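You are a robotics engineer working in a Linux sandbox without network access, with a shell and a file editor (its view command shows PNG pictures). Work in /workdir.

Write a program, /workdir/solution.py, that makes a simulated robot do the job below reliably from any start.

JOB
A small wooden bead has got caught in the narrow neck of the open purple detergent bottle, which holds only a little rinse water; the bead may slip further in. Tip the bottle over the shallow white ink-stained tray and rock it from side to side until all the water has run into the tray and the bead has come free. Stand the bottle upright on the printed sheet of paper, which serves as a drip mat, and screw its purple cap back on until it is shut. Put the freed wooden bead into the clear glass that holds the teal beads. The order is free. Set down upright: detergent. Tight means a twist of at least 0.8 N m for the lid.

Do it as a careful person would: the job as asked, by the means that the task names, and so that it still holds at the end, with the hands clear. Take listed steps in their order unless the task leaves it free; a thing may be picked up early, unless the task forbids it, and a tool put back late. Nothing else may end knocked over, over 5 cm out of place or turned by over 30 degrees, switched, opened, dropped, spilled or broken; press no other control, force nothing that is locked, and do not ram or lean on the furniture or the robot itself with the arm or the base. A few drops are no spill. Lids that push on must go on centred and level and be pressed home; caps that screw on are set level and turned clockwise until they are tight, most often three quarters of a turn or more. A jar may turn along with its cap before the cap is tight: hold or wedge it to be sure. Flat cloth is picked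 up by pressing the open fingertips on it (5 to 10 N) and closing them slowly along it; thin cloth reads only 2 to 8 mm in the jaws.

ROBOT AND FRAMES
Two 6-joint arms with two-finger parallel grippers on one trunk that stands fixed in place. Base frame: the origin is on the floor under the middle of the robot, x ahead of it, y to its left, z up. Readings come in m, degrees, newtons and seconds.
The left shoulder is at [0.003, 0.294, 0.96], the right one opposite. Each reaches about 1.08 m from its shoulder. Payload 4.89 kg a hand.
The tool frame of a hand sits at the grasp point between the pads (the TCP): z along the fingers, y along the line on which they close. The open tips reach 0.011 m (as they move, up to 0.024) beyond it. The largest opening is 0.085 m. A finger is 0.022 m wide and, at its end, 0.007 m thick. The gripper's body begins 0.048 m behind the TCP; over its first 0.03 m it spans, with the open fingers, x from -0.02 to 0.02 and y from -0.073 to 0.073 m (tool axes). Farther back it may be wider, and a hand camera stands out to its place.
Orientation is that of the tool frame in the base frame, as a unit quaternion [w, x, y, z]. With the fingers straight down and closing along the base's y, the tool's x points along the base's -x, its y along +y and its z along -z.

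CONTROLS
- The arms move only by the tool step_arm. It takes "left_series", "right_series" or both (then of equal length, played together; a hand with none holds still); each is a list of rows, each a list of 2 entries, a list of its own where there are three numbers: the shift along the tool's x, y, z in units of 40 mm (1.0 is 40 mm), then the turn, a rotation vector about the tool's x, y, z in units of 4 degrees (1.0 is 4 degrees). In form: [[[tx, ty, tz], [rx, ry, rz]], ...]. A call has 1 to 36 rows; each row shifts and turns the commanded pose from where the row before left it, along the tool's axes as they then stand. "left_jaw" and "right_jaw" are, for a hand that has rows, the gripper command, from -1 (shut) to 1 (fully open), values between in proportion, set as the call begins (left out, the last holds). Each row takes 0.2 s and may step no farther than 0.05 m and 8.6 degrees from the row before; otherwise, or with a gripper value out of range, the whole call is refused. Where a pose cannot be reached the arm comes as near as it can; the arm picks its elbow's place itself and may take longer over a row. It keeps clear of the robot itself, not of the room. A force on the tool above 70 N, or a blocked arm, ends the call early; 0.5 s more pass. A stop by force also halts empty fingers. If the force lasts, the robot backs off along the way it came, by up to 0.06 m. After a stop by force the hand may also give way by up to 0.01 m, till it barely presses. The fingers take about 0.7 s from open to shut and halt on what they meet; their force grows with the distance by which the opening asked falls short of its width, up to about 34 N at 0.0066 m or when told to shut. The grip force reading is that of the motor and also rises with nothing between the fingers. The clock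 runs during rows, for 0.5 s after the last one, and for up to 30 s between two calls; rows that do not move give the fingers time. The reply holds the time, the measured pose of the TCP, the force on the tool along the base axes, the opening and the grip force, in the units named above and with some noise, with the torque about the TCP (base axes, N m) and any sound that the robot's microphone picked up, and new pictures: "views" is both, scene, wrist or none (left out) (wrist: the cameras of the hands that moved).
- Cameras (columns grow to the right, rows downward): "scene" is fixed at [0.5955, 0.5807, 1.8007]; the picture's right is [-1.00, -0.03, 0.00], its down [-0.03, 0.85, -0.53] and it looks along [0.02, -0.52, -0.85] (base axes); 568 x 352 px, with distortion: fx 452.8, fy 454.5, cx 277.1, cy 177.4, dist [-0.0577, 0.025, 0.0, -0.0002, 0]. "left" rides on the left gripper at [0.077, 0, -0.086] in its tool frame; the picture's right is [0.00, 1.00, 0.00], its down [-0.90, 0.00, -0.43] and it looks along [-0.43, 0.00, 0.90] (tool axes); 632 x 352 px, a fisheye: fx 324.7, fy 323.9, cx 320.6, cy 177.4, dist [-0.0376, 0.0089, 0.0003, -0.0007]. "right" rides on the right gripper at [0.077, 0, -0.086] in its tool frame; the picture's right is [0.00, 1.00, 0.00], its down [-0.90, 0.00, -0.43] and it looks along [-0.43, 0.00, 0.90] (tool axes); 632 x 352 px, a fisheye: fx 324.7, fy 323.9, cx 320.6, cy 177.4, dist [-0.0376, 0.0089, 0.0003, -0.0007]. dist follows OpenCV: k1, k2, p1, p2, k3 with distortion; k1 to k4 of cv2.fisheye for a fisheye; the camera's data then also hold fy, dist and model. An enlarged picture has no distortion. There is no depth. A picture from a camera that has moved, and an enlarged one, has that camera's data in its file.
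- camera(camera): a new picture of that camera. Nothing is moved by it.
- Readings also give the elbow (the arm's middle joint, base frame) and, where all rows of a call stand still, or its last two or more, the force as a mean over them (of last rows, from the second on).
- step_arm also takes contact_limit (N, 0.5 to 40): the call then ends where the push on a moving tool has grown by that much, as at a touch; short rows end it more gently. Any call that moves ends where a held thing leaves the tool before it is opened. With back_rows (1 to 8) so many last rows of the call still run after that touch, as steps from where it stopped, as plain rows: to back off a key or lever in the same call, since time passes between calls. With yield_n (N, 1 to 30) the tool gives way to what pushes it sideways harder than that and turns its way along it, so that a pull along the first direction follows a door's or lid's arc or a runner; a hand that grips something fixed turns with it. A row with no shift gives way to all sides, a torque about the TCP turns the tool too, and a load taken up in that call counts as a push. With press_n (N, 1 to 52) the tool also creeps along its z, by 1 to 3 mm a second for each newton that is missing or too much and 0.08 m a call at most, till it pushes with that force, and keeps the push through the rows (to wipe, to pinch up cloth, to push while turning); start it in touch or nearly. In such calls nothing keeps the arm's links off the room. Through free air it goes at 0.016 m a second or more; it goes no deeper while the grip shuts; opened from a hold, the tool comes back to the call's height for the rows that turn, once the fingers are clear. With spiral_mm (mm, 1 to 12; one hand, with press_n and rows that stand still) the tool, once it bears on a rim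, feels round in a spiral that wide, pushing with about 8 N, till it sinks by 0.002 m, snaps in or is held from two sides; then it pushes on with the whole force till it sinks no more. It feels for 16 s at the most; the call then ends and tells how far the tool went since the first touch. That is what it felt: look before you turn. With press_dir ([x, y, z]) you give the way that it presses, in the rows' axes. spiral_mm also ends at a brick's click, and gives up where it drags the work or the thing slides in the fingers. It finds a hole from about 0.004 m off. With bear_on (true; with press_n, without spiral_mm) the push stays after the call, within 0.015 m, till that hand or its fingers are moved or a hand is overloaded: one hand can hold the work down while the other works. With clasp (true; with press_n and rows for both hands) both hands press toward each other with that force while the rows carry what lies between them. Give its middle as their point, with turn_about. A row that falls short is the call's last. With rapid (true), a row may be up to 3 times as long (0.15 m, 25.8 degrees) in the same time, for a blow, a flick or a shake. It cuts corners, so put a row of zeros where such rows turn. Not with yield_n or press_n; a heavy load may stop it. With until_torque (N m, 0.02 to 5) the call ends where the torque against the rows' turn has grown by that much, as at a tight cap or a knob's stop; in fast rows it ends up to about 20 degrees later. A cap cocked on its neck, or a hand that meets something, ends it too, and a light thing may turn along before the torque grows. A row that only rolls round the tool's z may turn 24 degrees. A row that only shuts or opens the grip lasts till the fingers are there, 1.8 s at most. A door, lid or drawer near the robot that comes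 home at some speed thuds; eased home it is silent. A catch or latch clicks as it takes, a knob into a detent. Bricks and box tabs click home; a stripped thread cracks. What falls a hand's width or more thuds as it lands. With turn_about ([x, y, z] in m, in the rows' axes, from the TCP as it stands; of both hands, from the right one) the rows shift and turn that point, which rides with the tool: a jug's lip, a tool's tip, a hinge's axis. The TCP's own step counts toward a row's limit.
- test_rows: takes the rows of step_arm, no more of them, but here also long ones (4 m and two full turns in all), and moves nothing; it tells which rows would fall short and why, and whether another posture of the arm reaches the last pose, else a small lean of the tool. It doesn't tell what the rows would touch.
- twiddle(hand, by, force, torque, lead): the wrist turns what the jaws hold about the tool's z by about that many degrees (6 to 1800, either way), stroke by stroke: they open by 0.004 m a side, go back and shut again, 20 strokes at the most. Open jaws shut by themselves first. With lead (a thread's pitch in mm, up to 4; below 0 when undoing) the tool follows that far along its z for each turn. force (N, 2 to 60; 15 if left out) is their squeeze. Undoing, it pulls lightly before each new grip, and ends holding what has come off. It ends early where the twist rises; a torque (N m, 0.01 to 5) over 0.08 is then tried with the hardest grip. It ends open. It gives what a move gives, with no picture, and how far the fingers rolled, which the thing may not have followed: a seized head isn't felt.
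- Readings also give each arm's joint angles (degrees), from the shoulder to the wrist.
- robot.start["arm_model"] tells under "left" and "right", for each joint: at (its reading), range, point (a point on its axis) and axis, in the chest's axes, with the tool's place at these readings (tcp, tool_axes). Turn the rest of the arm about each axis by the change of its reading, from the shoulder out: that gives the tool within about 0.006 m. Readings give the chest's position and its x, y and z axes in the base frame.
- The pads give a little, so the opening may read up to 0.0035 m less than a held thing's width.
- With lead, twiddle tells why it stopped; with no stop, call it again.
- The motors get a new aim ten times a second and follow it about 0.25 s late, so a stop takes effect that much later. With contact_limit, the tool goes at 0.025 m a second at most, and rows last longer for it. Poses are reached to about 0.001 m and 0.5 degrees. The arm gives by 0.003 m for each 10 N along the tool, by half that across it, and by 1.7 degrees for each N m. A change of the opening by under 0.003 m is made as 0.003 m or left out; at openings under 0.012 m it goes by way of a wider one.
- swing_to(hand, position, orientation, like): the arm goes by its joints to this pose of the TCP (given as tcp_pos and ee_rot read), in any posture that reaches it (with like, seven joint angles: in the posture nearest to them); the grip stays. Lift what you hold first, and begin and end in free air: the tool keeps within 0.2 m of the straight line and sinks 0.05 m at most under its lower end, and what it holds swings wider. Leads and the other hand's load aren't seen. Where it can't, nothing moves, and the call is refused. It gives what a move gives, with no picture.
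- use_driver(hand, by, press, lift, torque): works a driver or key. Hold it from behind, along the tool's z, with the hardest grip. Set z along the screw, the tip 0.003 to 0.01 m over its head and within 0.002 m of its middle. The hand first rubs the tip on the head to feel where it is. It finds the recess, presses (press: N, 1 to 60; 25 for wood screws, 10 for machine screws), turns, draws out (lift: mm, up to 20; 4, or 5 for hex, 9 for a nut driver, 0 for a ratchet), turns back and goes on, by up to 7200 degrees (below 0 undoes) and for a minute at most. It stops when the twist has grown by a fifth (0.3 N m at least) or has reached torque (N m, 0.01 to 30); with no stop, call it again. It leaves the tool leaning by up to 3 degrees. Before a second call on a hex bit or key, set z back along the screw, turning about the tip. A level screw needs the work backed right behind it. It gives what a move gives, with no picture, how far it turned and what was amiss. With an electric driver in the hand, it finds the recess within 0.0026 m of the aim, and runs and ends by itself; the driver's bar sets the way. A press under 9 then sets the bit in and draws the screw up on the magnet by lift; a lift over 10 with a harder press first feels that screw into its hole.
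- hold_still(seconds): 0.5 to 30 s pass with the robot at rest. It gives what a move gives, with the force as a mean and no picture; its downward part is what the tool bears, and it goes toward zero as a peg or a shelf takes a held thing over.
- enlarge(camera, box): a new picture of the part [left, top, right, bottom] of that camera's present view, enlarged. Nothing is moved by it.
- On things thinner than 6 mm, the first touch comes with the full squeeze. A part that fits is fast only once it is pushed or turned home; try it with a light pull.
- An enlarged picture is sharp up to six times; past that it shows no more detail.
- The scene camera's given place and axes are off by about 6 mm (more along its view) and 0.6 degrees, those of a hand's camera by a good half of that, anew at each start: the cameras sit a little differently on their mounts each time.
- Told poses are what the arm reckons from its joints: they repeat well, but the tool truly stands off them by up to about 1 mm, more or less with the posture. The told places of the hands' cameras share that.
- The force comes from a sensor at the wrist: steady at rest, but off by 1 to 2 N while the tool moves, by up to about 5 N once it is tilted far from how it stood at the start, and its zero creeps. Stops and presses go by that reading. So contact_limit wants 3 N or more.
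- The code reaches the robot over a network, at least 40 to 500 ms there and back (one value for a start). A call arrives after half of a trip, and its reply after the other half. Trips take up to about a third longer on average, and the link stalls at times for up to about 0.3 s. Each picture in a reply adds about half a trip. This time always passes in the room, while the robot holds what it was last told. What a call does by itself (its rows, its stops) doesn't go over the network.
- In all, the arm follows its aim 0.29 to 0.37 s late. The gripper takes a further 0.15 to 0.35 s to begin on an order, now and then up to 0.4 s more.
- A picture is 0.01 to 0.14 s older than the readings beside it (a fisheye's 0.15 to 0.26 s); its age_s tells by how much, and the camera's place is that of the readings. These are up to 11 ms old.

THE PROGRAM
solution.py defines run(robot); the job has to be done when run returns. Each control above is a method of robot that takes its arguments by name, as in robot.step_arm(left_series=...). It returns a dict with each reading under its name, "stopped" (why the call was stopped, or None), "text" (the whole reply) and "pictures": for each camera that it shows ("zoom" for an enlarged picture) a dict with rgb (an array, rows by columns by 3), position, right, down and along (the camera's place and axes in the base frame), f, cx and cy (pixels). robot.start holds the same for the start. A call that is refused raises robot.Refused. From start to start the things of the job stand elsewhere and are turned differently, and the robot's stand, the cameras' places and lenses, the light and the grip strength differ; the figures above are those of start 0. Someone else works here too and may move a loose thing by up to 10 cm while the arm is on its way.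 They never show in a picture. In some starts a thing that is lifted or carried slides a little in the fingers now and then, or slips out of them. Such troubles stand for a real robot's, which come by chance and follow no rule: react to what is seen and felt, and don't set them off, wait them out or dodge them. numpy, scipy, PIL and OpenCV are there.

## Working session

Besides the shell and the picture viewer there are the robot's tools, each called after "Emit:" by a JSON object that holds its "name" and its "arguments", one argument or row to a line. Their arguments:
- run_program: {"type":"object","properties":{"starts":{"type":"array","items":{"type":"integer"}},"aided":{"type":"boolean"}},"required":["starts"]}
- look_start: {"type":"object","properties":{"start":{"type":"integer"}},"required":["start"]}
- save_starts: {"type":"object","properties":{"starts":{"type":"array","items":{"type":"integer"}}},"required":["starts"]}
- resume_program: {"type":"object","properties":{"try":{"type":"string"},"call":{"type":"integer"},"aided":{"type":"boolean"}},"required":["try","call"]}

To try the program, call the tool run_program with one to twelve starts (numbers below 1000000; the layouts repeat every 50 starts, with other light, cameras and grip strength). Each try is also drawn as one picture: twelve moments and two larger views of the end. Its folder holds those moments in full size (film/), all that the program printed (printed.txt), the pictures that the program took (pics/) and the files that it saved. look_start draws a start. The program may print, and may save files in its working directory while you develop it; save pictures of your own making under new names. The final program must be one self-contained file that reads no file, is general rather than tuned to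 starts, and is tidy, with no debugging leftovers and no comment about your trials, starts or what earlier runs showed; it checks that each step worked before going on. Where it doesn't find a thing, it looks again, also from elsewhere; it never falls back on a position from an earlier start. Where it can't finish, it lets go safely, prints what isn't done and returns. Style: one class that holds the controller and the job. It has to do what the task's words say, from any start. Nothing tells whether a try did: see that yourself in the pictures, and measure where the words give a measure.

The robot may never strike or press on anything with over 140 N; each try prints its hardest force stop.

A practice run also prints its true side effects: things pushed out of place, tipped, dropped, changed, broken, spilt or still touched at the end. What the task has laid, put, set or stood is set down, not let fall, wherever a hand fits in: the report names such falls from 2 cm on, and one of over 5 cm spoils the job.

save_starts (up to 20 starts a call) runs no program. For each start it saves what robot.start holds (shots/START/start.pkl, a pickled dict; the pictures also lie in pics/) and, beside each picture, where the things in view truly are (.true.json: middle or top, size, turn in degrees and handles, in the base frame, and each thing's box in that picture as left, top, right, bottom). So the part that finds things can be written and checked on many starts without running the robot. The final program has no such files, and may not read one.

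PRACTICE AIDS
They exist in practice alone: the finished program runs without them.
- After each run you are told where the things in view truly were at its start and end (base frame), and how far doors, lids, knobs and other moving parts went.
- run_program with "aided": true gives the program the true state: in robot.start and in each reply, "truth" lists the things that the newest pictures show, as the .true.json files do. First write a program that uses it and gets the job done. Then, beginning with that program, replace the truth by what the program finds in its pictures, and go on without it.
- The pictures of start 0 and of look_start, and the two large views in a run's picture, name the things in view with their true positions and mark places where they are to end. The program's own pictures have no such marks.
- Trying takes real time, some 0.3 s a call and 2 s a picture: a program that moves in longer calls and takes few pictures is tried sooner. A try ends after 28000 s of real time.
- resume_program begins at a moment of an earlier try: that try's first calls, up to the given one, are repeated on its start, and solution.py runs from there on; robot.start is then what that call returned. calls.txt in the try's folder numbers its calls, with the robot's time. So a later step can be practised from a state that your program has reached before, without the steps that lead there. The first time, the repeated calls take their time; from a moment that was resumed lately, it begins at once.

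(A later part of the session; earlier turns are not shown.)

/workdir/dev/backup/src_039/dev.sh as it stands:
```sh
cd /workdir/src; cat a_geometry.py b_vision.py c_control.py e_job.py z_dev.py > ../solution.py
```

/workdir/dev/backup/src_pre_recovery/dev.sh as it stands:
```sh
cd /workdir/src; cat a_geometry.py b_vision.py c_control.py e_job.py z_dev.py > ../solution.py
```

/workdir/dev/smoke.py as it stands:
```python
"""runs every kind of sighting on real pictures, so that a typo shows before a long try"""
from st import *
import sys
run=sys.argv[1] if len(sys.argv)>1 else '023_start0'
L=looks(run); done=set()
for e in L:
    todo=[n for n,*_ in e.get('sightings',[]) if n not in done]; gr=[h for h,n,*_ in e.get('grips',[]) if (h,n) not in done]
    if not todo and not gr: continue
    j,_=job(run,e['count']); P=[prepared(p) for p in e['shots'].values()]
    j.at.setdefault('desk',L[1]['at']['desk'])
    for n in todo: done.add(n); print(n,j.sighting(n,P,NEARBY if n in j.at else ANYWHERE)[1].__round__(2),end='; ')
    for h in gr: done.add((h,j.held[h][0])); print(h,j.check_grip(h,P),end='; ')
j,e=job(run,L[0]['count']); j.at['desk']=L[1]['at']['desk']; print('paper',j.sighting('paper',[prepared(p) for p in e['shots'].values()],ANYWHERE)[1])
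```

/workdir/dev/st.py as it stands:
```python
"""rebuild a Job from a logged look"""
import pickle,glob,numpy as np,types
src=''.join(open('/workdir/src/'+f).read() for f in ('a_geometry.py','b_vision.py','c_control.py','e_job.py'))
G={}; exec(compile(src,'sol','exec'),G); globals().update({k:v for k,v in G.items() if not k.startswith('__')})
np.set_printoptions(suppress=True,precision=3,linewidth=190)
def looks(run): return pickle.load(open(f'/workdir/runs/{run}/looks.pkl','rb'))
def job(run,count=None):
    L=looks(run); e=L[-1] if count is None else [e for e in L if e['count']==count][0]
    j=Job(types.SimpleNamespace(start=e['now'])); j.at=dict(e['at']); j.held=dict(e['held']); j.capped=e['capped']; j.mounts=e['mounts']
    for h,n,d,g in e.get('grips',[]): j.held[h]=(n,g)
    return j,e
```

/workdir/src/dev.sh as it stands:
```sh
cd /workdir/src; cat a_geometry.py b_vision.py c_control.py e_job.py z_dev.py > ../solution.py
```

```bash
cd /workdir; sed -n 1,340p src/e_job.py
```

```text
    # ------------------------------------------------------------ taking hold and letting go

    def reach_for(self, hand, name, grip, opening=OPEN):
        """Goes to stand off a grip on a thing and looks again; tells whether the thing is still there."""
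        planned = self.at[name] @ grip
        self.set_jaws(hand, opening)
        self.go_to_any(hand, (planned @ shifted(z=-STANDOFF))[None])
        if not self.locate(name, self.look(*sorted({hand, 'left'}))):
            return False
        shift, turn = steps_of(np.array([planned, self.at[name] @ grip]))
        return np.linalg.norm(shift) < 0.015 and np.linalg.norm(turn) < 10

    def close_on(self, hand, name, grip, width):
        """Moves in from the standoff and grips; tells whether the fingers hold something of that width."""
        pose, opening = self.pose_of(name), min(self.opening(hand), OPEN)
        goal = pose @ grip
        back = goal @ shifted(z=place(np.linalg.inv(goal) @ self.tool(hand))[2])
        if not self.follow(hand, [back, goal @ shifted(z=-0.03)], 0.4) and not self.follow(
                hand, [goal], 0.15, contact_limit=8):
            self.set_jaws(hand, 0)
            if abs(self.opening(hand) - width) < 0.006:
                self.held[hand] = name, np.linalg.inv(pose) @ self.tool(hand)
                self.at.pop(name, None)
                return True
            self.set_jaws(hand, opening)
        self.move(hand, [back], 0.4)
        return False

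    def let_go(self, hand, opening=OPEN, standoff=STANDOFF):
        """Opens the fingers and draws them back."""
        name, pose = self.held[hand][0], self.held_pose(hand)
        self.held[hand] = None
        if name == 'bead':      # the fingers may be inside the glass
            opening, standoff = 0.025, 0.12
        if name != 'cap' or not self.capped:
            lies = self.holds(hand) and name in LYING and not upright(pose)
            self.at[name] = pose if lies else standing(*middle_of(name, pose)[:2], yaw_of(pose))
            if name in LYING and not self.holds(hand):
                self.fallen.add(name)
        self.set_jaws(hand, opening)
        self.move(hand, [self.tool(hand) @ shifted(z=-standoff)], 0.4)

    def hovering(self, hand, lift=CARRY_LIFT):
        """The tool's pose that holds the thing in a hand upright above the desk."""
        pose = self.held_pose(hand)
        return standing(*place(pose)[:2], yaw_of(pose), lift) @ self.held[hand][1]

    def set_down(self, hand, opening=OPEN):
        """Sets the held thing on the desk below the hand."""
        if self.held[hand][0] == 'bottle' and (hand == 'right' or 'bottle' in self.fallen):
            self.check_grip(hand, self.look(hand))
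        if upright(self.held_pose(hand)):
            self.follow(hand, [self.hovering(hand)], 0.15, contact_limit=8)
        if not self.touch_down(hand, CARRY_LIFT + 0.015):
            raise RuntimeError(f'the {self.held[hand][0]} did not meet the desk')
        self.let_go(hand, opening)

    def plan_transfer(self, hand, name, spots, costs, width, opening, grips, grip_costs):
        """The cheapest grip and spot with which a hand can move a thing; None if there are none."""
        def room_at(poses, **world):
            fingers = self.room(hand, poses, (name,), opening, (), **world)
            return np.where(fingers > 0.002, self.approach_room(hand, poses, name, opening, **world), -1)

        room = room_at(self.at[name] @ grips)
        start = shifted(z=CARRY_LIFT if upright(self.at[name]) else FALLEN_LIFT) @ self.at[name]
        lifted = shifted(z=CARRY_LIFT)
        grips, cost = grips[room > 0.004], costs[:, None] + (grip_costs + 150 * np.maximum(0.025 - room, 0))[room > 0.004]
        for share in np.linspace(0, 1, 5):
            joints = joints_for(hand, between(start, lifted @ spots, share)[:, None] @ grips)
            cost[~(allowed(joints, 6) & (joints[..., 2] > 18 + 12 * share))] = np.inf
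        spot, grip = np.unravel_index(np.argsort(cost, axis=None)[:min(np.isfinite(cost).sum(), 4000)], cost.shape)
        able = room_at(spots[spot] @ grips[grip], things={name: FAR}) > 0.012
        for spot, grip in list(zip(spots[spot[able]], grips[grip[able]]))[:60]:
            if (room_at((spot @ grip)[None], things={name: spot}) > 0.005
                    and self.carry_route(hand, (name, grip), start, lifted @ spot, opening=width) is not None):
                return grip, spot
        return None

    def transfer(self, name, spots, costs, *holds):
        """Tries to move a thing to one of the spots, by whichever hand and way of holding; tells if there was a way."""
        if self.held['left']:
            raise RuntimeError(f'no hand is free for the {name}')
        for (width, opening, grips, grip_costs), hand in itertools.product(holds, ('left', 'right')):
            self.park(OTHER[hand])
            plan = self.plan_transfer(hand, name, spots, costs, width, opening, grips, grip_costs)
            if plan:
                break
        else:
            return False
        grip, spot = plan
        if self.reach_for(hand, name, grip, opening) and self.close_on(hand, name, grip, width):
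            lift = CARRY_LIFT if upright(self.held_pose(hand)) else FALLEN_LIFT
            self.move(hand, [shifted(z=lift) @ self.tool(hand)], 0.15)
            if name == 'bottle' and name in self.fallen:
                self.check_grip(hand, self.look(hand))
            path = self.carry_route(hand, self.held[hand], self.held_pose(hand), shifted(z=CARRY_LIFT) @ spot)
            self.move(hand, [shifted(z=CARRY_LIFT - lift) @ self.tool(hand)] if path is None else path, 0.5)
            self.set_down(hand, opening)
        if hand == 'right':
            self.park(hand)
        return True

    # ------------------------------------------------------------ handling the bottle

    def turn_bottle(self):
        """Stands the bottle with its handle toward the right hand; a fallen one is best held aslant by the handle."""
        bottle = self.at['bottle']
        spots, room = self.bottle_spots()
        costs = (6 * np.linalg.norm(place(spots) - place(bottle), axis=1) + turn_between(bottle, spots) / 150
                 + np.abs(joints_for('right', spots @ HANDLE_GRIP)[:, 4] + 90) / 100 + 40 * np.maximum(0.05 - room, 0))
        heading, pitch, roll = grid(np.arange(0, 360, 15), (0, 18, 35, 55, 70), (0, 180))
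        grips = shifted(z=RIM_Z + 0.008) @ pointing(heading, pitch) @ turned('z', roll) @ shifted(z=-0.003)
        neck = 2 * CAP_R if self.capped else NECK_WIDTH, OPEN, grips, np.abs(pitch - 55) / 30
        heading, pitch, roll = grid((125, 138, 180, 222, 235), (5, 25), (0, 180))
        grips = shifted(HANDLE_LINE[1, 0], 0, HANDLE_Z) @ pointing(heading, pitch) @ turned('z', roll) @ shifted(z=-0.003)
        handle = HANDLE_WIDTH, 0.046, grips, pitch / 30
        if not self.transfer('bottle', spots, costs, *((neck, handle) if upright(bottle) else (handle, neck))):
            raise RuntimeError('no way to move the bottle')

    def grip_handle(self):
        """The right hand takes the bottle by its handle where it was last seen; tells whether that worked."""
        if (self.approach_room('right', (self.at['bottle'] @ HANDLE_GRIP)[None], 'bottle') < 0.012
                or not self.reach_for('right', 'bottle', HANDLE_GRIP)
                or not self.close_on('right', 'bottle', HANDLE_GRIP, HANDLE_WIDTH)):
            return False
        pictures = self.look('left', 'right')
        self.check_grip('right', pictures, stands=True)
        self.look_round(pictures[:1])
        return True

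    def take_handle(self):
        """Finds the bottle, turns its handle into reach if need be, and takes it while the left camera looks on."""
        for _ in range(8):
            way = joints_for('right', self.at['bottle'] @ HANDLE_GRIP @ shifted(z=np.array([0, -STANDOFF])))
            self.look_round(self.search('bottle', 0.36, 70, other=np.vstack([way[allowed(way)], self.joints('right')])))
            if (not upright(self.at['bottle'])
                    or self.approach_room('right', (self.at['bottle'] @ HANDLE_GRIP)[None], 'bottle', other=()) < 0.015):
                self.turn_bottle()
            elif self.grip_handle():
                return
        raise RuntimeError('could not take the bottle by its handle')

    def lift_bottle(self, lift=CARRY_LIFT):
        """Lifts the bottle till it hangs upright at that height, however it slides in the fingers."""
        for _ in range(4):
            goal = self.hovering('right', lift)
            self.make_way(goal[None], place(goal))
            self.move('right', [goal], 0.15)
            self.check_grip('right', self.look('right'))
            if apply(self.held_pose('right'), SKINS['bottle'])[:, 2].min() > DESK_Z + lift - 0.007:
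                return
        raise RuntimeError('the bottle keeps sliding in the fingers')

    def make_way(self, path, target):
        """Takes the left arm out of the right one's path, if possible to where it can look on."""
        if self.room('right', path, spare=0).min() < min(0.02, self.room('right', path, spare=0, other=()).min()):
            try:
                self.view('desk', target, 0.5, 55, joints_for('right', path))
            except RuntimeError:
                self.park('left')

    def carry_to_any(self, spots, lift=CARRY_LIFT):
        """The right hand carries the bottle to the first spot that it has a way to; tells whether there was one."""
        for spot in spots:
            path = self.carry_route('right', self.held['right'], self.held_pose('right'), shifted(z=lift) @ spot, other=())
            if path is not None:
                self.make_way(path[::-4], place(spot))
                self.move('right', path, 0.5)
                return True
        return False

    def stand_bottle(self, *needs):
        """The right hand stands the bottle on a free spot of the desk that meets as many of the needs as it can."""
        spots, room = self.bottle_spots()
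        cost = (2 * np.linalg.norm(place(spots) - place(self.held_pose('right')), axis=1) + 40 * np.maximum(0.05 - room, 0)
                + np.abs(joints_for('right', spots @ HANDLE_GRIP)[:, 4] + 90) / 100)
        if self.can_cap in needs:
            cost += np.maximum(45 - np.nan_to_num(joints_for('left', spots @ ABOVE_NECK)[:, 2]), 0) / 20
        for count in range(len(needs), -1, -1):
            if self.carry_to_any(spot for spot in spots[np.argsort(cost)] if all(need(spot) for need in reversed(needs[:count]))):
                self.set_down('right')
                self.park('right')
                return
        raise RuntimeError('no free place to stand the bottle')

    # ------------------------------------------------------------ emptying the bottle

    def tipped(self, course, roll, swing, height):
        """Tool poses with the bottle rolled over by roll and swung about its spout, which is at height over the desk.

        course is the tray's middle, the hand's heading, the side that it rolls to, and how far it points down.
        Upright, the bottle is beside the tray; the spout comes over the tray before it points down.
        """
        middle, heading, side, pitch = course
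        roll, swing = np.broadcast_arrays(roll, swing)
        lean = np.interp(roll, (0, 70, 115, 155), (0, pitch, pitch, 10))
        bottle = turned('z', heading + 180 + swing) @ turned('y', -lean) @ turned('x', side * roll) @ shifted(z=-SPOUT_Z)
        short = np.interp(roll, (0, 45, 75, 105, 140), (0.18, 0.065, 0.025, 0.02, 0))
        spout = middle - short[:, None] * turned('z', heading + 90 * side)[:2, 0]
        return shifted(*spout.T, DESK_Z + height) @ bottle @ self.held['right'][1]

    def spout_heights(self, course):
        """For each of the rolls, the least height of the spout that keeps the hand and the bottle off the things."""
        skin = apply(np.linalg.inv(self.held['right'][1]), SKINS['bottle'])
        balls = np.concatenate([LINK_BALLS[3], finger_balls(HANDLE_WIDTH), np.pad(skin, ((0, 0), (0, 1)))])
        heights, sag = np.zeros(len(ROLLS)), np.interp(ROLLS, (50, 90), (0.03, 0))[:, None]
        for swing in (0, -ROCK_SWING, ROCK_SWING):
            centres = apply(self.tipped(course, ROLLS, swing * (ROLLS > BEAD_ROLL - 6), 0), balls[:, :3])
            for name, margin in (('desk', 0.016 + sag / 7), ('furniture', 0.02), ('tray', 0.016 + sag),
                                 ('glass', 0.02 + sag), ('cap', 0.02 + sag)):
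                lift = lift_over(BLOCKS[name], apply(np.linalg.inv(self.at[name]), centres), balls[:, 3] + margin)
                heights = np.maximum(heights, lift.max(1))
        for index in range(len(ROLLS) - 2, -1, -1):
            heights[index] = max(heights[index], heights[index + 1] - 0.012)
        for index in range(1, len(ROLLS)):
            heights[index] = max(heights[index], heights[index - 1] - 0.03)
        return heights

    def pour_poses(self, course, roll, swing=0.0):
        return self.tipped(course, roll, swing, np.interp(roll, ROLLS, self.spout_heights(course)))

    def plan_pour(self):
        """The course that pours from lowest, with the bottle well over the desk; and the path to its start."""
        options, middle, grip = [], place(self.at['tray'])[:2], self.held['right'][1]
        for heading, side, pitch in zip(*grid(np.arange(-30, 120, 10), (-1, 1), (3, 12, 25, 40))):
            course = middle, heading, side, pitch
            if not allowed(joints_for('right', self.tipped(course, ROLLS[15:], 0, 0.08))).all():
                continue
            rolled = self.pour_poses(course, ROLLS)
            rocked = self.pour_poses(course, *grid((BEAD_ROLL, POUR_ROLL - 10), (-ROCK_SWING, ROCK_SWING)))
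            if min(self.room_along('right', rolled, 8, other=()).min(), self.room('right', rocked, other=()).min()) > 0.012:
                lengthwise = abs(np.sin(np.radians(heading - yaw_of(self.at['tray']))))
                height = np.interp((0, 103, 135, 150), ROLLS, self.spout_heights(course)) @ (0.1, 0.5, 0.25, 0.25)
                brink = max(0, 0.1 - self.over_desk(middle_of('bottle', rolled @ np.linalg.inv(grip))).min())
                options.append((height + 0.25 * brink - 0.006 * lengthwise, len(options), course))
        for _, _, course in sorted(options)[:12]:
            start = self.pour_poses(course, [0.0])[0] @ np.linalg.inv(grip)
            path = self.carry_route('right', self.held['right'], self.held_pose('right'), start, other=())
            if path is not None:
                return course, path
        raise RuntimeError('no room to tip the bottle over the tray')

    def tip(self, course, roll, pace):
        """Rolls the bottle on from where it is."""
        rolls = np.linspace(0, POUR_ROLL, 168)
        alike = (self.tipped(course, rolls, 0, 0)[:, :3, :3] * self.tool('right')[:3, :3]).sum((1, 2))
        self.move('right', self.pour_poses(course, np.linspace(rolls[alike.argmax()], roll, 24)), pace)

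    def check_aim(self, course):
        """Makes sure that the tray is still in its place, and that the bottle has not slid too far to go on."""
        pictures, held = self.look('left', 'right'), self.held['right']
        if self.has_moved('tray', pictures[:1]):
            raise RuntimeError('the tray has been moved')
        seen = self.check_grip('right', pictures[1:])
        slide = apply(HANDLE_GRIP @ np.linalg.inv(self.held['right'][1]), SKINS['bottle']) - SKINS['bottle']
        if (not seen or np.linalg.norm(slide, axis=1).mean() > 0.03
                or self.room_along('right', self.pour_poses(course, ROLLS), 0).min() < 0):
            self.held['right'] = held       # so that the hand goes back the way it came
            raise RuntimeError('the bottle has slid in the fingers')

    def pour(self):
        """Tips the held bottle over the tray and rocks it, first for the bead and then for the water."""
        course, path = self.plan_pour()
        poses = np.concatenate([path[::8], self.pour_poses(course, np.linspace(0, POUR_ROLL, 6))])
        self.view('tray', place(self.at['tray']), 0.42, 60, joints_for('right', poses),
                  joints_for('right', self.pour_poses(course, (70, BEAD_ROLL))))
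        self.check_aim(course)
        self.move('right', path, 0.5)
        wave, swell = np.sin(np.linspace(0, 4 * np.pi, 49)), np.sin(np.linspace(0, 2 * np.pi, 49)) ** 2
        try:
            for roll, pace in ((70, 0.6), (90, 0.4), (BEAD_ROLL, 0.2), (126, 0.2), (145, 0.2), (POUR_ROLL, 0.2)):
                self.check_aim(course)
                self.tip(course, roll, pace)
                if roll == BEAD_ROLL:
                    self.move('right', self.pour_poses(course, BEAD_ROLL, ROCK_SWING * wave), 0.5)
            self.move('right', self.pour_poses(course, POUR_ROLL - 25 * swell, ROCK_SWING * wave), 0.7)
            self.emptied = True
        finally:
            if self.holds('right'):
                self.tip(course, 0, 0.55)
                self.check_grip('right', self.look('right'))

    def empty_bottle(self):
        if not self.emptied:
            self.search('tray', 0.35, 75)
            self.take_handle()
            self.lift_bottle()
            self.pour()
            self.stand_bottle(self.can_fetch_cap, self.can_cap)
        try:
            self.at.setdefault('bead', self.at['tray'])
            self.search('bead', 0.25, 85)
        except RuntimeError:
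            self.emptied = False        # the bead may still be in the bottle
            raise

    # ------------------------------------------------------------ capping

    def can_fetch_cap(self, spot):
        """Whether, with the bottle at spot, the left hand can get at the cap and the right one at the handle."""
        return (self.approach_room('right', (spot @ HANDLE_GRIP)[None], 'bottle', other=(), things={'bottle': spot}) > 0.018
                and self.ways_to_cap(CAP_GRIPS, spot) >= 4)

    def can_cap(self, spot):
        """Whether the left hand can work from above on a bottle that the right hand holds at spot."""
        world = {'things': {'bottle': spot}, 'other': joints_for('right', spot @ HANDLE_GRIP)[None]}
        return (allowed(world['other']) and joints_for('left', spot @ ABOVE_NECK)[2] > 22 and np.sort(
            self.room('left', spot @ shifted(z=RIM_Z) @ CAP_GRIPS, ('bottle', 'cap'), OPEN, (), **world))[2] > 0.012)

    def make_sure(self, *needs):
        """Stands the bottle elsewhere unless its place meets the first of the needs."""
        if not needs[0](self.at['bottle']):
            self.take_handle()
            self.lift_bottle()
            self.stand_bottle(*needs)

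    def take_cap(self):
        for _ in range(6):
            self.search('cap', 0.3, 80)
            room = self.approach_room('left', self.at['cap'] @ CAP_GRIPS, 'cap')
            roll = np.abs(joints_for('left', self.at['cap'] @ CAP_GRIPS)[:, 5] - WOUND_BACK / 2)
            grip = CAP_GRIPS[np.argmax(np.where(room > 0, np.minimum(room, 0.04) - roll / 1e4, -1))]
            if room.max() > 0.008 and self.reach_for('left', 'cap', grip) and self.close_on('left', 'cap', grip, 2 * CAP_R):
                return
        raise RuntimeError('could not pick up the cap')

    def carry_cap(self):
        """Carries the cap low over the desk toward the bottle, and lifts it where it is far from the desk's edges."""
        self.move('left', [self.hovering('left')], 0.4)
        start, grip = self.held_pose('left'), self.held['left'][1]
        spots = (self.cap_spots()[:, None] @ turned('z', np.arange(0, 360, 30))).reshape(-1, 4, 4)
        rising = shifted(z=np.linspace(CARRY_LIFT, SPOUT_Z + 0.025, 8))[:, None] @ spots
        room, wound = self.room('left', rising @ grip, ('desk',)).min(0), joints_for('left', spots @ grip)[:, 5]
        cost = (np.linalg.norm(place(spots) - place(self.at['bottle']), axis=1) + (WOUND_BACK - wound) / 1000
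                + 5 * np.maximum(0.2 - self.over_desk(place(spots)), 0) + 15 * np.maximum(0.04 - room, 0))
        able = np.flatnonzero((room > 0.02) & (np.abs(wound - self.joints('left')[5]) < 150))
        for index in able[np.argsort(cost[able])][:6]:
            path = self.carry_route('left', self.held['left'], start, rising[0, index], touch=('desk',))
            if path is not None:
                self.move('left', path, 0.5)
```

```bash
cd /workdir; sed -n 341,680p src/e_job.py
```

```text
                self.move('left', rising[:, index] @ grip, 0.6)
                return

    def wound_back(self, height, grip):
        """The left tool's pose with the cap level at height on the bottle's axis, and its last joint wound back."""
        cap = standing(*place(self.pose_of('bottle') @ shifted(z=RIM_Z))[:2], 0, height)
        return cap @ turned('z', WOUND_BACK - joints_for('left', cap @ grip)[5]) @ grip

    def cap_height(self):
        return place(self.held_pose('left'))[2] - DESK_Z

    def lift_cap_off(self):
        self.move('left', [shifted(z=SPOUT_Z + 0.025 - self.cap_height()) @ self.tool('left')], 0.3, contact_limit=15)
        self.capped = False

    def bring_cap(self):
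        """The left hand brings the cap over the neck, and the right one takes the handle."""
        if self.can_cap(self.at['bottle']):
            self.go_to_any('left', self.wound_back(SPOUT_Z + 0.025, self.held['left'][1])[None])
            if self.grip_handle():
                return
        self.make_sure(self.can_cap)
        self.take_handle()
        self.go_to_any('left', self.wound_back(SPOUT_Z + 0.025, self.held['left'][1])[None])

    def seat_cap(self):
        """Sets the cap on the neck, down to the thread."""
        for _ in range(4):
            pictures = self.look('left', 'right')
            self.check_grip('left', pictures[:1])
            self.check_grip('right', pictures, stands=True)
            self.move('left', [self.wound_back(SPOUT_Z + above, self.held['left'][1]) for above in (0.025, 0.008)], 0.2)
            self.touch_down('left', 0.05)
            if self.cap_height() > RIM_Z + 0.008:
                self.play('left', [STILL] * 10, press_n=8, spiral_mm=7)
            if abs(self.cap_height() - RIM_Z) < 0.008 and self.holds('left'):
                self.capped = True
                return
            self.lift_cap_off()
        raise RuntimeError('the cap did not go on the neck')

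    def regrip_cap(self):
        """Takes hold of the cap on the neck."""
        grip = np.linalg.inv(self.pose_of('cap')) @ self.wound_back(CAP_SHUT_Z, CAP_GRIPS[0])
        self.set_jaws('left', OPEN)
        self.go_to_any('left', (self.pose_of('cap') @ grip @ shifted(z=-0.06))[None])
        if not self.close_on('left', 'cap', grip, 2 * CAP_R):
            self.capped = False
            raise RuntimeError('the cap is not on the neck')

    def turn_cap(self):
        """Turns the cap clockwise as far as the wrist goes; tells whether it has become tight."""
        self.play('left', [STILL] * 2)
        idle, axis = self.now['left_moment'][2], place(np.linalg.inv(self.held['left'][1])).tolist()
        self.play('left', [[[0, 0, 0], [0, 0, 2.5]]] * int((self.joints('left')[5] + WOUND_BACK) / 10),
                  press_n=8, until_torque=0.3, turn_about=axis)
        while self.now['left_moment'][2] - idle < TIGHT and self.joints('left')[5] > -WOUND_BACK and self.holds('left'):
            self.play('left', [[[0, 0, 0], [0, 0, 0.75]], STILL], turn_about=axis)
        return self.now['left_moment'][2] - idle >= TIGHT

    def cap_bottle(self):
        fresh = not self.capped
        if fresh:
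            self.search('cap', 0.3, 80)
            self.make_sure(self.can_fetch_cap, self.can_cap)
            self.take_cap()
            self.carry_cap()
            self.bring_cap()
            self.seat_cap()
            if place(self.held['left'][1])[2] > CAP_H - 0.004:      # it has slid down to the fingertips
                self.let_go('left', standoff=0.06)
        else:
            self.make_sure(self.can_cap)
            self.take_handle()
        for stroke in range(3):
            if not self.held['left']:
                self.regrip_cap()
            tight, turn = self.turn_cap(), WOUND_BACK - self.joints('left')[5]
            if tight and fresh and stroke == 0 and turn < 150:
                self.move('left', self.held_pose('left') @ turned('z', np.linspace(0, turn, 24)) @ self.held['left'][1])
                self.lift_cap_off()
                raise RuntimeError('the cap was cocked on the neck')
            self.let_go('left', standoff=0.06)
            if tight:
                return
        raise RuntimeError('the cap did not get tight')

    # ------------------------------------------------------------ the paper

    def overhang(self, poses):
        """How far the foot of the bottle reaches over the paper's edge; negative where it lies within."""
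        return (np.abs(apply(np.linalg.inv(self.at['paper']) @ poses, SKINS['bottle'])[..., :2]) - PAPER_HALF).max((-1, -2))

    def carry_to_paper(self):
        x, y, yaw = grid(np.arange(-0.04, 0.05, 0.02), np.arange(-0.04, 0.05, 0.02), np.arange(140, 280, 10))
        spots = standing(*place(self.at['paper'] @ shifted(x, y)).T[:2], yaw)
        free = np.minimum(self.approach_room('right', spots @ HANDLE_GRIP, 'bottle', other=()),
                          self.room_around('right', apply(spots, SKINS['bottle']), 0, ('bottle', 'desk'), other=()).min(1))
        cost = (30 * np.hypot(x, y) + 30 * self.overhang(spots)
                + np.maximum(35 - joints_for('right', spots @ HANDLE_GRIP)[:, 2], 0) / 20)
        if not self.carry_to_any(spots[free > 0.02][np.argsort(cost[free > 0.02])][:12], PAPER_LIFT):
            raise RuntimeError('no way to the paper')

    def stand_on_paper(self):
        if not self.held['right']:
            self.take_handle()
        lifted = joints_for('right', self.hovering('right', PAPER_LIFT)[None])
        if 'paper' in self.at:      # by now the bottle may hide it
            self.view('paper', place(self.at['paper']), 0.55, 50, lifted)
        else:
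            self.look_round(self.search('paper', 0.55, 50, other=lifted))
        self.lift_bottle(PAPER_LIFT)
        self.carry_to_paper()
        if self.has_moved('paper', self.look('left'), 0.7):
            self.carry_to_paper()
        self.set_down('right')
        pictures = self.look('left', 'right')
        self.has_moved('paper', pictures[:1], 0.7)
        if not self.locate('bottle', pictures) or self.overhang(self.at['bottle']) > 0.01:
            raise RuntimeError('the bottle does not stand on the paper')
        self.park('right')

    # ------------------------------------------------------------ the bead

    def over_foot(self, poses):
        """How high the fingertips are above what the bead lies on."""
        return apply(poses, FINGERTIPS)[..., 2].min(-1) - place(self.at['bead'])[2] + BEAD_R

    def bead_grips(self):
        """Tool poses round the bead, and their costs: best from straight above, centred, and far from the tray's wall."""
        heading, pitch, aside = grid(np.arange(0, 360, 10), (90, 70, 110, 45), (0, -0.005, 0.005))
        poses = self.at['bead'] @ pointing(heading, pitch) @ shifted(aside, 0, -0.016)
        lift = np.maximum(0.002 - self.over_foot(poses), 0)
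        poses = shifted(z=lift) @ poses
        outside = beside(BLOCKS['tray'], apply(np.linalg.inv(self.at['tray']) @ poses, FINGERTIPS))[..., 0]
        wall = (-outside if self.inside('tray', self.at['bead']) else outside).min(1)
        cost = 400 * (np.maximum(0.014 - wall, 0) + lift) + 120 * np.abs(aside) + np.abs(pitch - 90) / 15
        clear = self.approach_room('left', poses, 'tray', BEAD_OPENING, 0.05) > 0.008
        return poses[clear], cost[clear]

    def roll_bead(self):
        """Rolls the bead away from the tray's wall, under the shut fingertips."""
        x, y, _ = place(self.at['tray']) - place(self.at['bead'])
        heading = np.degrees(np.arctan2(y, x)) + (0 if self.inside('tray', self.at['bead']) else 180)
        away = shifted(*place(self.at['bead'])) @ turned('z', heading)
        self.move('left', [shifted(z=0.025) @ self.tool('left')], 0.3)
        self.set_jaws('left', 0)
        across, pitch = grid(np.arange(0, 360, 30), (90, 70, 110))
        poses = away @ shifted(-0.007, 0, 0.023) @ pointing(across, pitch) @ shifted(z=-0.024)
        clear = self.room('left', poses) > 0.004
        self.go_to_any('left', poses[clear], (4 * np.abs(np.sin(np.radians(across))) + np.abs(pitch - 90) / 8)[clear])
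        if self.touch_down('left', 0.018, 3):
            self.move('left', [shifted(*0.028 * away[:2, 0], -0.001) @ self.tool('left')], 0.1)

    def pinch_bead(self):
        """Shuts the fingers on the bead, unless the tray's rim keeps them from it; tells whether they hold it."""
        poses, cost = self.bead_grips()
        grip = np.linalg.inv(self.at['bead']) @ poses[self.go_to_any('left', poses @ shifted(z=-0.05), cost)]
        if not self.locate('bead', self.look('left'), 0.02):
            return False
        self.move('left', shifted(z=np.array([0.03, 0.016])) @ self.at['bead'] @ grip, 0.3)
        self.touch_down('left', 0.027, 3)
        if self.over_foot(self.tool('left')) > 0.007:
            self.roll_bead()
            return False
        self.move('left', [shifted(z=0.0035) @ self.tool('left')], 0.2)
        self.set_jaws('left', 0)
        return self.holds('left')

    def take_bead(self):
        """Picks the bead up; tells False if it lies in the glass already."""
        for _ in range(8):
            self.set_jaws('left', BEAD_OPENING)
            pictures = self.search('bead', 0.25, 85)
            self.locate('tray', pictures)
            self.has_moved('glass', pictures)
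            if self.inside('glass', self.at['bead']):
                return False
            if self.pinch_bead():
                self.held['left'] = 'bead', np.linalg.inv(self.at['bead']) @ self.tool('left')
            self.move('left', [shifted(z=0.04) @ self.tool('left')], 0.3)
            if self.held['left']:
                return True
        raise RuntimeError('could not pick up the bead')

    def bring_bead(self):
        """Brings the bead over the glass."""
        for _ in range(3):
            planned = self.at['glass']
            poses = planned @ shifted(z=GLASS_H + 0.05) @ pointing(np.arange(0, 360, 15), 90)
            room = np.minimum(self.room('left', poses), self.room('left', poses @ shifted(z=0.07), ('glass',)))
            self.go_to_any('left', poses[room > 0.015])
            if not self.locate('glass', self.look('left')):
                self.search('glass', 0.3, 80)
            elif np.linalg.norm(place(self.at['glass']) - place(planned)) < 0.02:
                return
        raise RuntimeError('could not get over the glass')

    def lower_bead(self):
        """Takes the bead as deep into the glass as the hand goes, and lets it go there."""
        above = self.tool('left')
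        above[:2, 3] = place(self.at['glass'])[:2]
        self.move('left', [above, above @ shifted(z=0.04)], 0.3)
        self.touch_down('left', 0.06, 3)
        if not self.holds('left') or place(self.held_pose('left'))[2] > DESK_Z + GLASS_H - 0.023:
            self.move('left', [above], 0.3)
            raise RuntimeError('the bead did not get down into the glass')
        self.move('left', [shifted(z=0.003) @ self.tool('left')], 0.2)
        self.let_go('left')
        if not self.locate('bead', self.look('left')) or not self.inside('glass', self.at['bead']):
            raise RuntimeError('the bead does not show in the glass')

    def move_bead(self):
        self.search('glass', 0.3, 80)
        if self.take_bead():
            self.bring_bead()
            self.lower_bead()

    # ------------------------------------------------------------ things that have fallen

    def ways_to_cap(self, grips, bottle, hands=('left',)):
        """How many of some grips on the cap are clear, with the bottle at a given pose."""
        return np.sum([self.approach_room(hand, self.at['cap'] @ grips, 'cap', other=(), things={'bottle': bottle}) > 0.018
                       for hand in hands])

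    def free_cap(self):
        """Stands the bottle where it is not in the way to the fallen cap."""
        before, most = self.at['bottle'], self.ways_to_cap(CAP_SLANTS, FAR, OTHER)
        if not most:
            raise RuntimeError('the cap lies out of reach')
        self.make_sure(lambda spot: np.linalg.norm(place(spot) - place(before)) > 0.15,
                       lambda spot: self.ways_to_cap(CAP_SLANTS, spot, OTHER) >= 0.9 * most)

    def turn_cap_over(self):
        """Stands the cap on its open end; if that is too far a turn, lays it where a slanting hand can take it next."""
        spots = (self.cap_spots()[:48, None] @ turned('z', np.arange(0, 360, 30))).reshape(-1, 4, 4)
        room = self.approach_room('left', spots @ LYING['cap'] @ CAP_SLANTS[:2, None], 'cap', other=(), things={'cap': FAR})
        laid = spots[room.max(0) > 0.015, None] @ LYING['cap'] @ turned('z', np.arange(0, 180, 30))
        spots = np.concatenate([spots, laid.reshape(-1, 4, 4)])
        costs = (turn_between(self.at['cap'], spots) / 150 + 2 * np.linalg.norm(place(spots) - place(self.at['cap']), axis=1)
                 + 6 * ~upright(spots))
        if not self.transfer('cap', spots, costs, (2 * CAP_R, OPEN, CAP_SLANTS, 0)):
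            self.free_cap()

    def stand_up(self):
        """Finds what has fallen, and stands it upright again."""
        for name in sorted(self.fallen):
            for _ in range(8):
                self.look_round(self.search(name, 0.36, 75))
                if upright(self.at[name]) and (name == 'bottle' or self.ways_to_cap(CAP_GRIPS, FAR) >= 4):
                    self.fallen.remove(name)
                    break
                self.turn_cap_over() if name == 'cap' else self.turn_bottle()
            else:
                raise RuntimeError(f'could not stand the {name} up')

    # ------------------------------------------------------------ the whole job

    def survey(self):
        """Finds the desk, and on it the things that the arms have to mind."""
        x, y, yaw = grid(np.arange(-0.15, 0.25, 0.02), np.arange(-0.15, 0.2, 0.02), np.arange(-8, 9, 2))
        corners = standing(0.27, 0.295, -45) @ shifted(x, y) @ turned('z', yaw)
        for aside in (0, 15, -15):
            for hand in ('right', 'left'):
                pose = shifted(*place(SURVEY[hand])) @ turned('z', aside) @ shifted(*-place(SURVEY[hand])) @ SURVEY[hand]
                self.call('swing_to', hand=hand, position=place(pose).tolist(),
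                          orientation=np.roll(Rotation.from_matrix(pose[:3, :3]).as_quat(), 1).tolist(),
                          like=np.insert(joints_for(hand, pose), 2, 0).tolist())
            pictures = self.look('left', 'right')
            desk, score = match('desk', pictures[:1], corners, 0.02)
            if score > 0.6:
                self.at['desk'] = self.at['furniture'] = desk
                break
        else:
            raise RuntimeError('the desk is nowhere to be seen')
        for name, count in (('bottle', 2), ('cap', 2), ('tray', 1), ('glass', 1)):
            self.locate(name, pictures[:count], ANYWHERE)
        for name in ('bottle', 'cap', 'tray', 'glass'):
            if name not in self.at:
                self.search(name, 0.45, 70)

    def put_aside(self):
        """Lays the cap on a free place of the desk, or the bead into the tray."""
        name, grip = self.held['left']
        if name == 'bead':
            spots = self.at['tray'] @ shifted(z=TRAY_FLOOR + BEAD_R) @ turned('z', np.arange(0, 360, 30))
        else:
            spots = (self.cap_spots()[:, None] @ turned('z', np.arange(0, 360, 60))).reshape(-1, 4, 4)
        poses = shifted(z=0.04) @ spots @ grip
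        room = self.room('left', poses, ('desk', 'tray') if name == 'bead' else ('desk',), OPEN)
        self.go_to_any('left', poses[room > 0.03], -40 * np.minimum(room[room > 0.03], 0.08))
        self.touch_down('left', 0.06, 3)
        self.let_go('left')

    def clear_hands(self):
        """Sets down what the hands hold, and takes them out of the way."""
        for hand in ('left', 'right'):
            if self.held[hand] and (not self.holds(hand) or self.held[hand][0] == 'cap' and self.capped):
                self.let_go(hand, standoff=0.06)
            elif self.held[hand] and not upright(self.held_pose(hand)) and self.held[hand][0] in self.fallen:
                self.set_down(hand)
            elif self.held[hand] and self.held[hand][0] != 'bottle':
                self.put_aside()
            elif self.held[hand] and place(self.held_pose(hand))[2] < DESK_Z + 0.004:
                self.let_go(hand)
            elif self.held[hand]:
                self.set_down(hand) if hand == 'left' else self.stand_bottle()
        for hand in ('left', 'right'):
            self.park(hand)

    def run(self):
        steps = [(self.survey, 'finding the things'), (self.empty_bottle, 'emptying the bottle into the tray'),
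                 (self.cap_bottle, 'screwing the cap on'), (self.stand_on_paper, 'standing the bottle on the paper'),
                 (self.move_bead, 'putting the bead into the glass'), (self.clear_hands, 'taking the hands away')]
        failures = 0
        while steps and failures < 5:
            try:
                if failures:
                    self.clear_hands()
                    self.stand_up()
                steps[0][0]()
                steps, failures = steps[1:], 0
            except Exception as trouble:
                print(f'Trouble in {steps[0][1]}: {trouble}.')
                failures += 1
        if steps:
                self.clear_hands()
            print('Not done:', '; '.join(text for _, text in steps) + '.')


def run(robot):
    Job(robot).run()
```

```bash
cd /workdir/dev; export OMP_NUM_THREADS=1 OPENBLAS_NUM_THREADS=1; cat fk.sh; time sh fk.sh
```

```text
#!/bin/sh
# all 40 layouts through the stand-in; prints only trouble and a short summary
cd /workdir/dev; python3 fake.py ${1:-0} $((${1:-0}+20)) $2 > /tmp/f1.txt & python3 fake.py $((${1:-0}+20)) $((${1:-0}+40)) $2 > /tmp/f2.txt; wait
cat /tmp/f1.txt /tmp/f2.txt | grep -v "^[0-9]* ok" | cut -c1-200; cat /tmp/f1.txt /tmp/f2.txt | grep -c "^[0-9]* ok"
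cat /tmp/f1.txt /tmp/f2.txt | awk '/ ok /{s+=$6;n++} END{print "mean sim time",s/n}'
40
mean sim time 321.225
real	4m23.903s
user	7m11.966s
sys	0m26.670s
```

```bash
cd /workdir; export OMP_NUM_THREADS=1 OPENBLAS_NUM_THREADS=1; sh src/dev.sh; cd dev; python3 smoke.py 2>&1 | tail -5; cd ..; grep -c "zz_drop\|class Drop" solution.py; tail -12 solution.py
```

```text
bottle 0.74; cap 0.83; tray 0.55; glass 0.67; right True; bead 0.91; left True; paper 0.6736223
0
        except Exception as error:
            import traceback
            print('CRASH', repr(error)[:80])
            self.say(traceback.format_exc())
        finally:
            pickle.dump(self.log, open('looks.pkl', 'wb'))
            pickle.dump(self.trace, open('trace.pkl', 'wb'))
            open('dev.txt', 'w').write('\n'.join(self.lines) + '\n')


def run(robot):
    Dev(robot).run()
```

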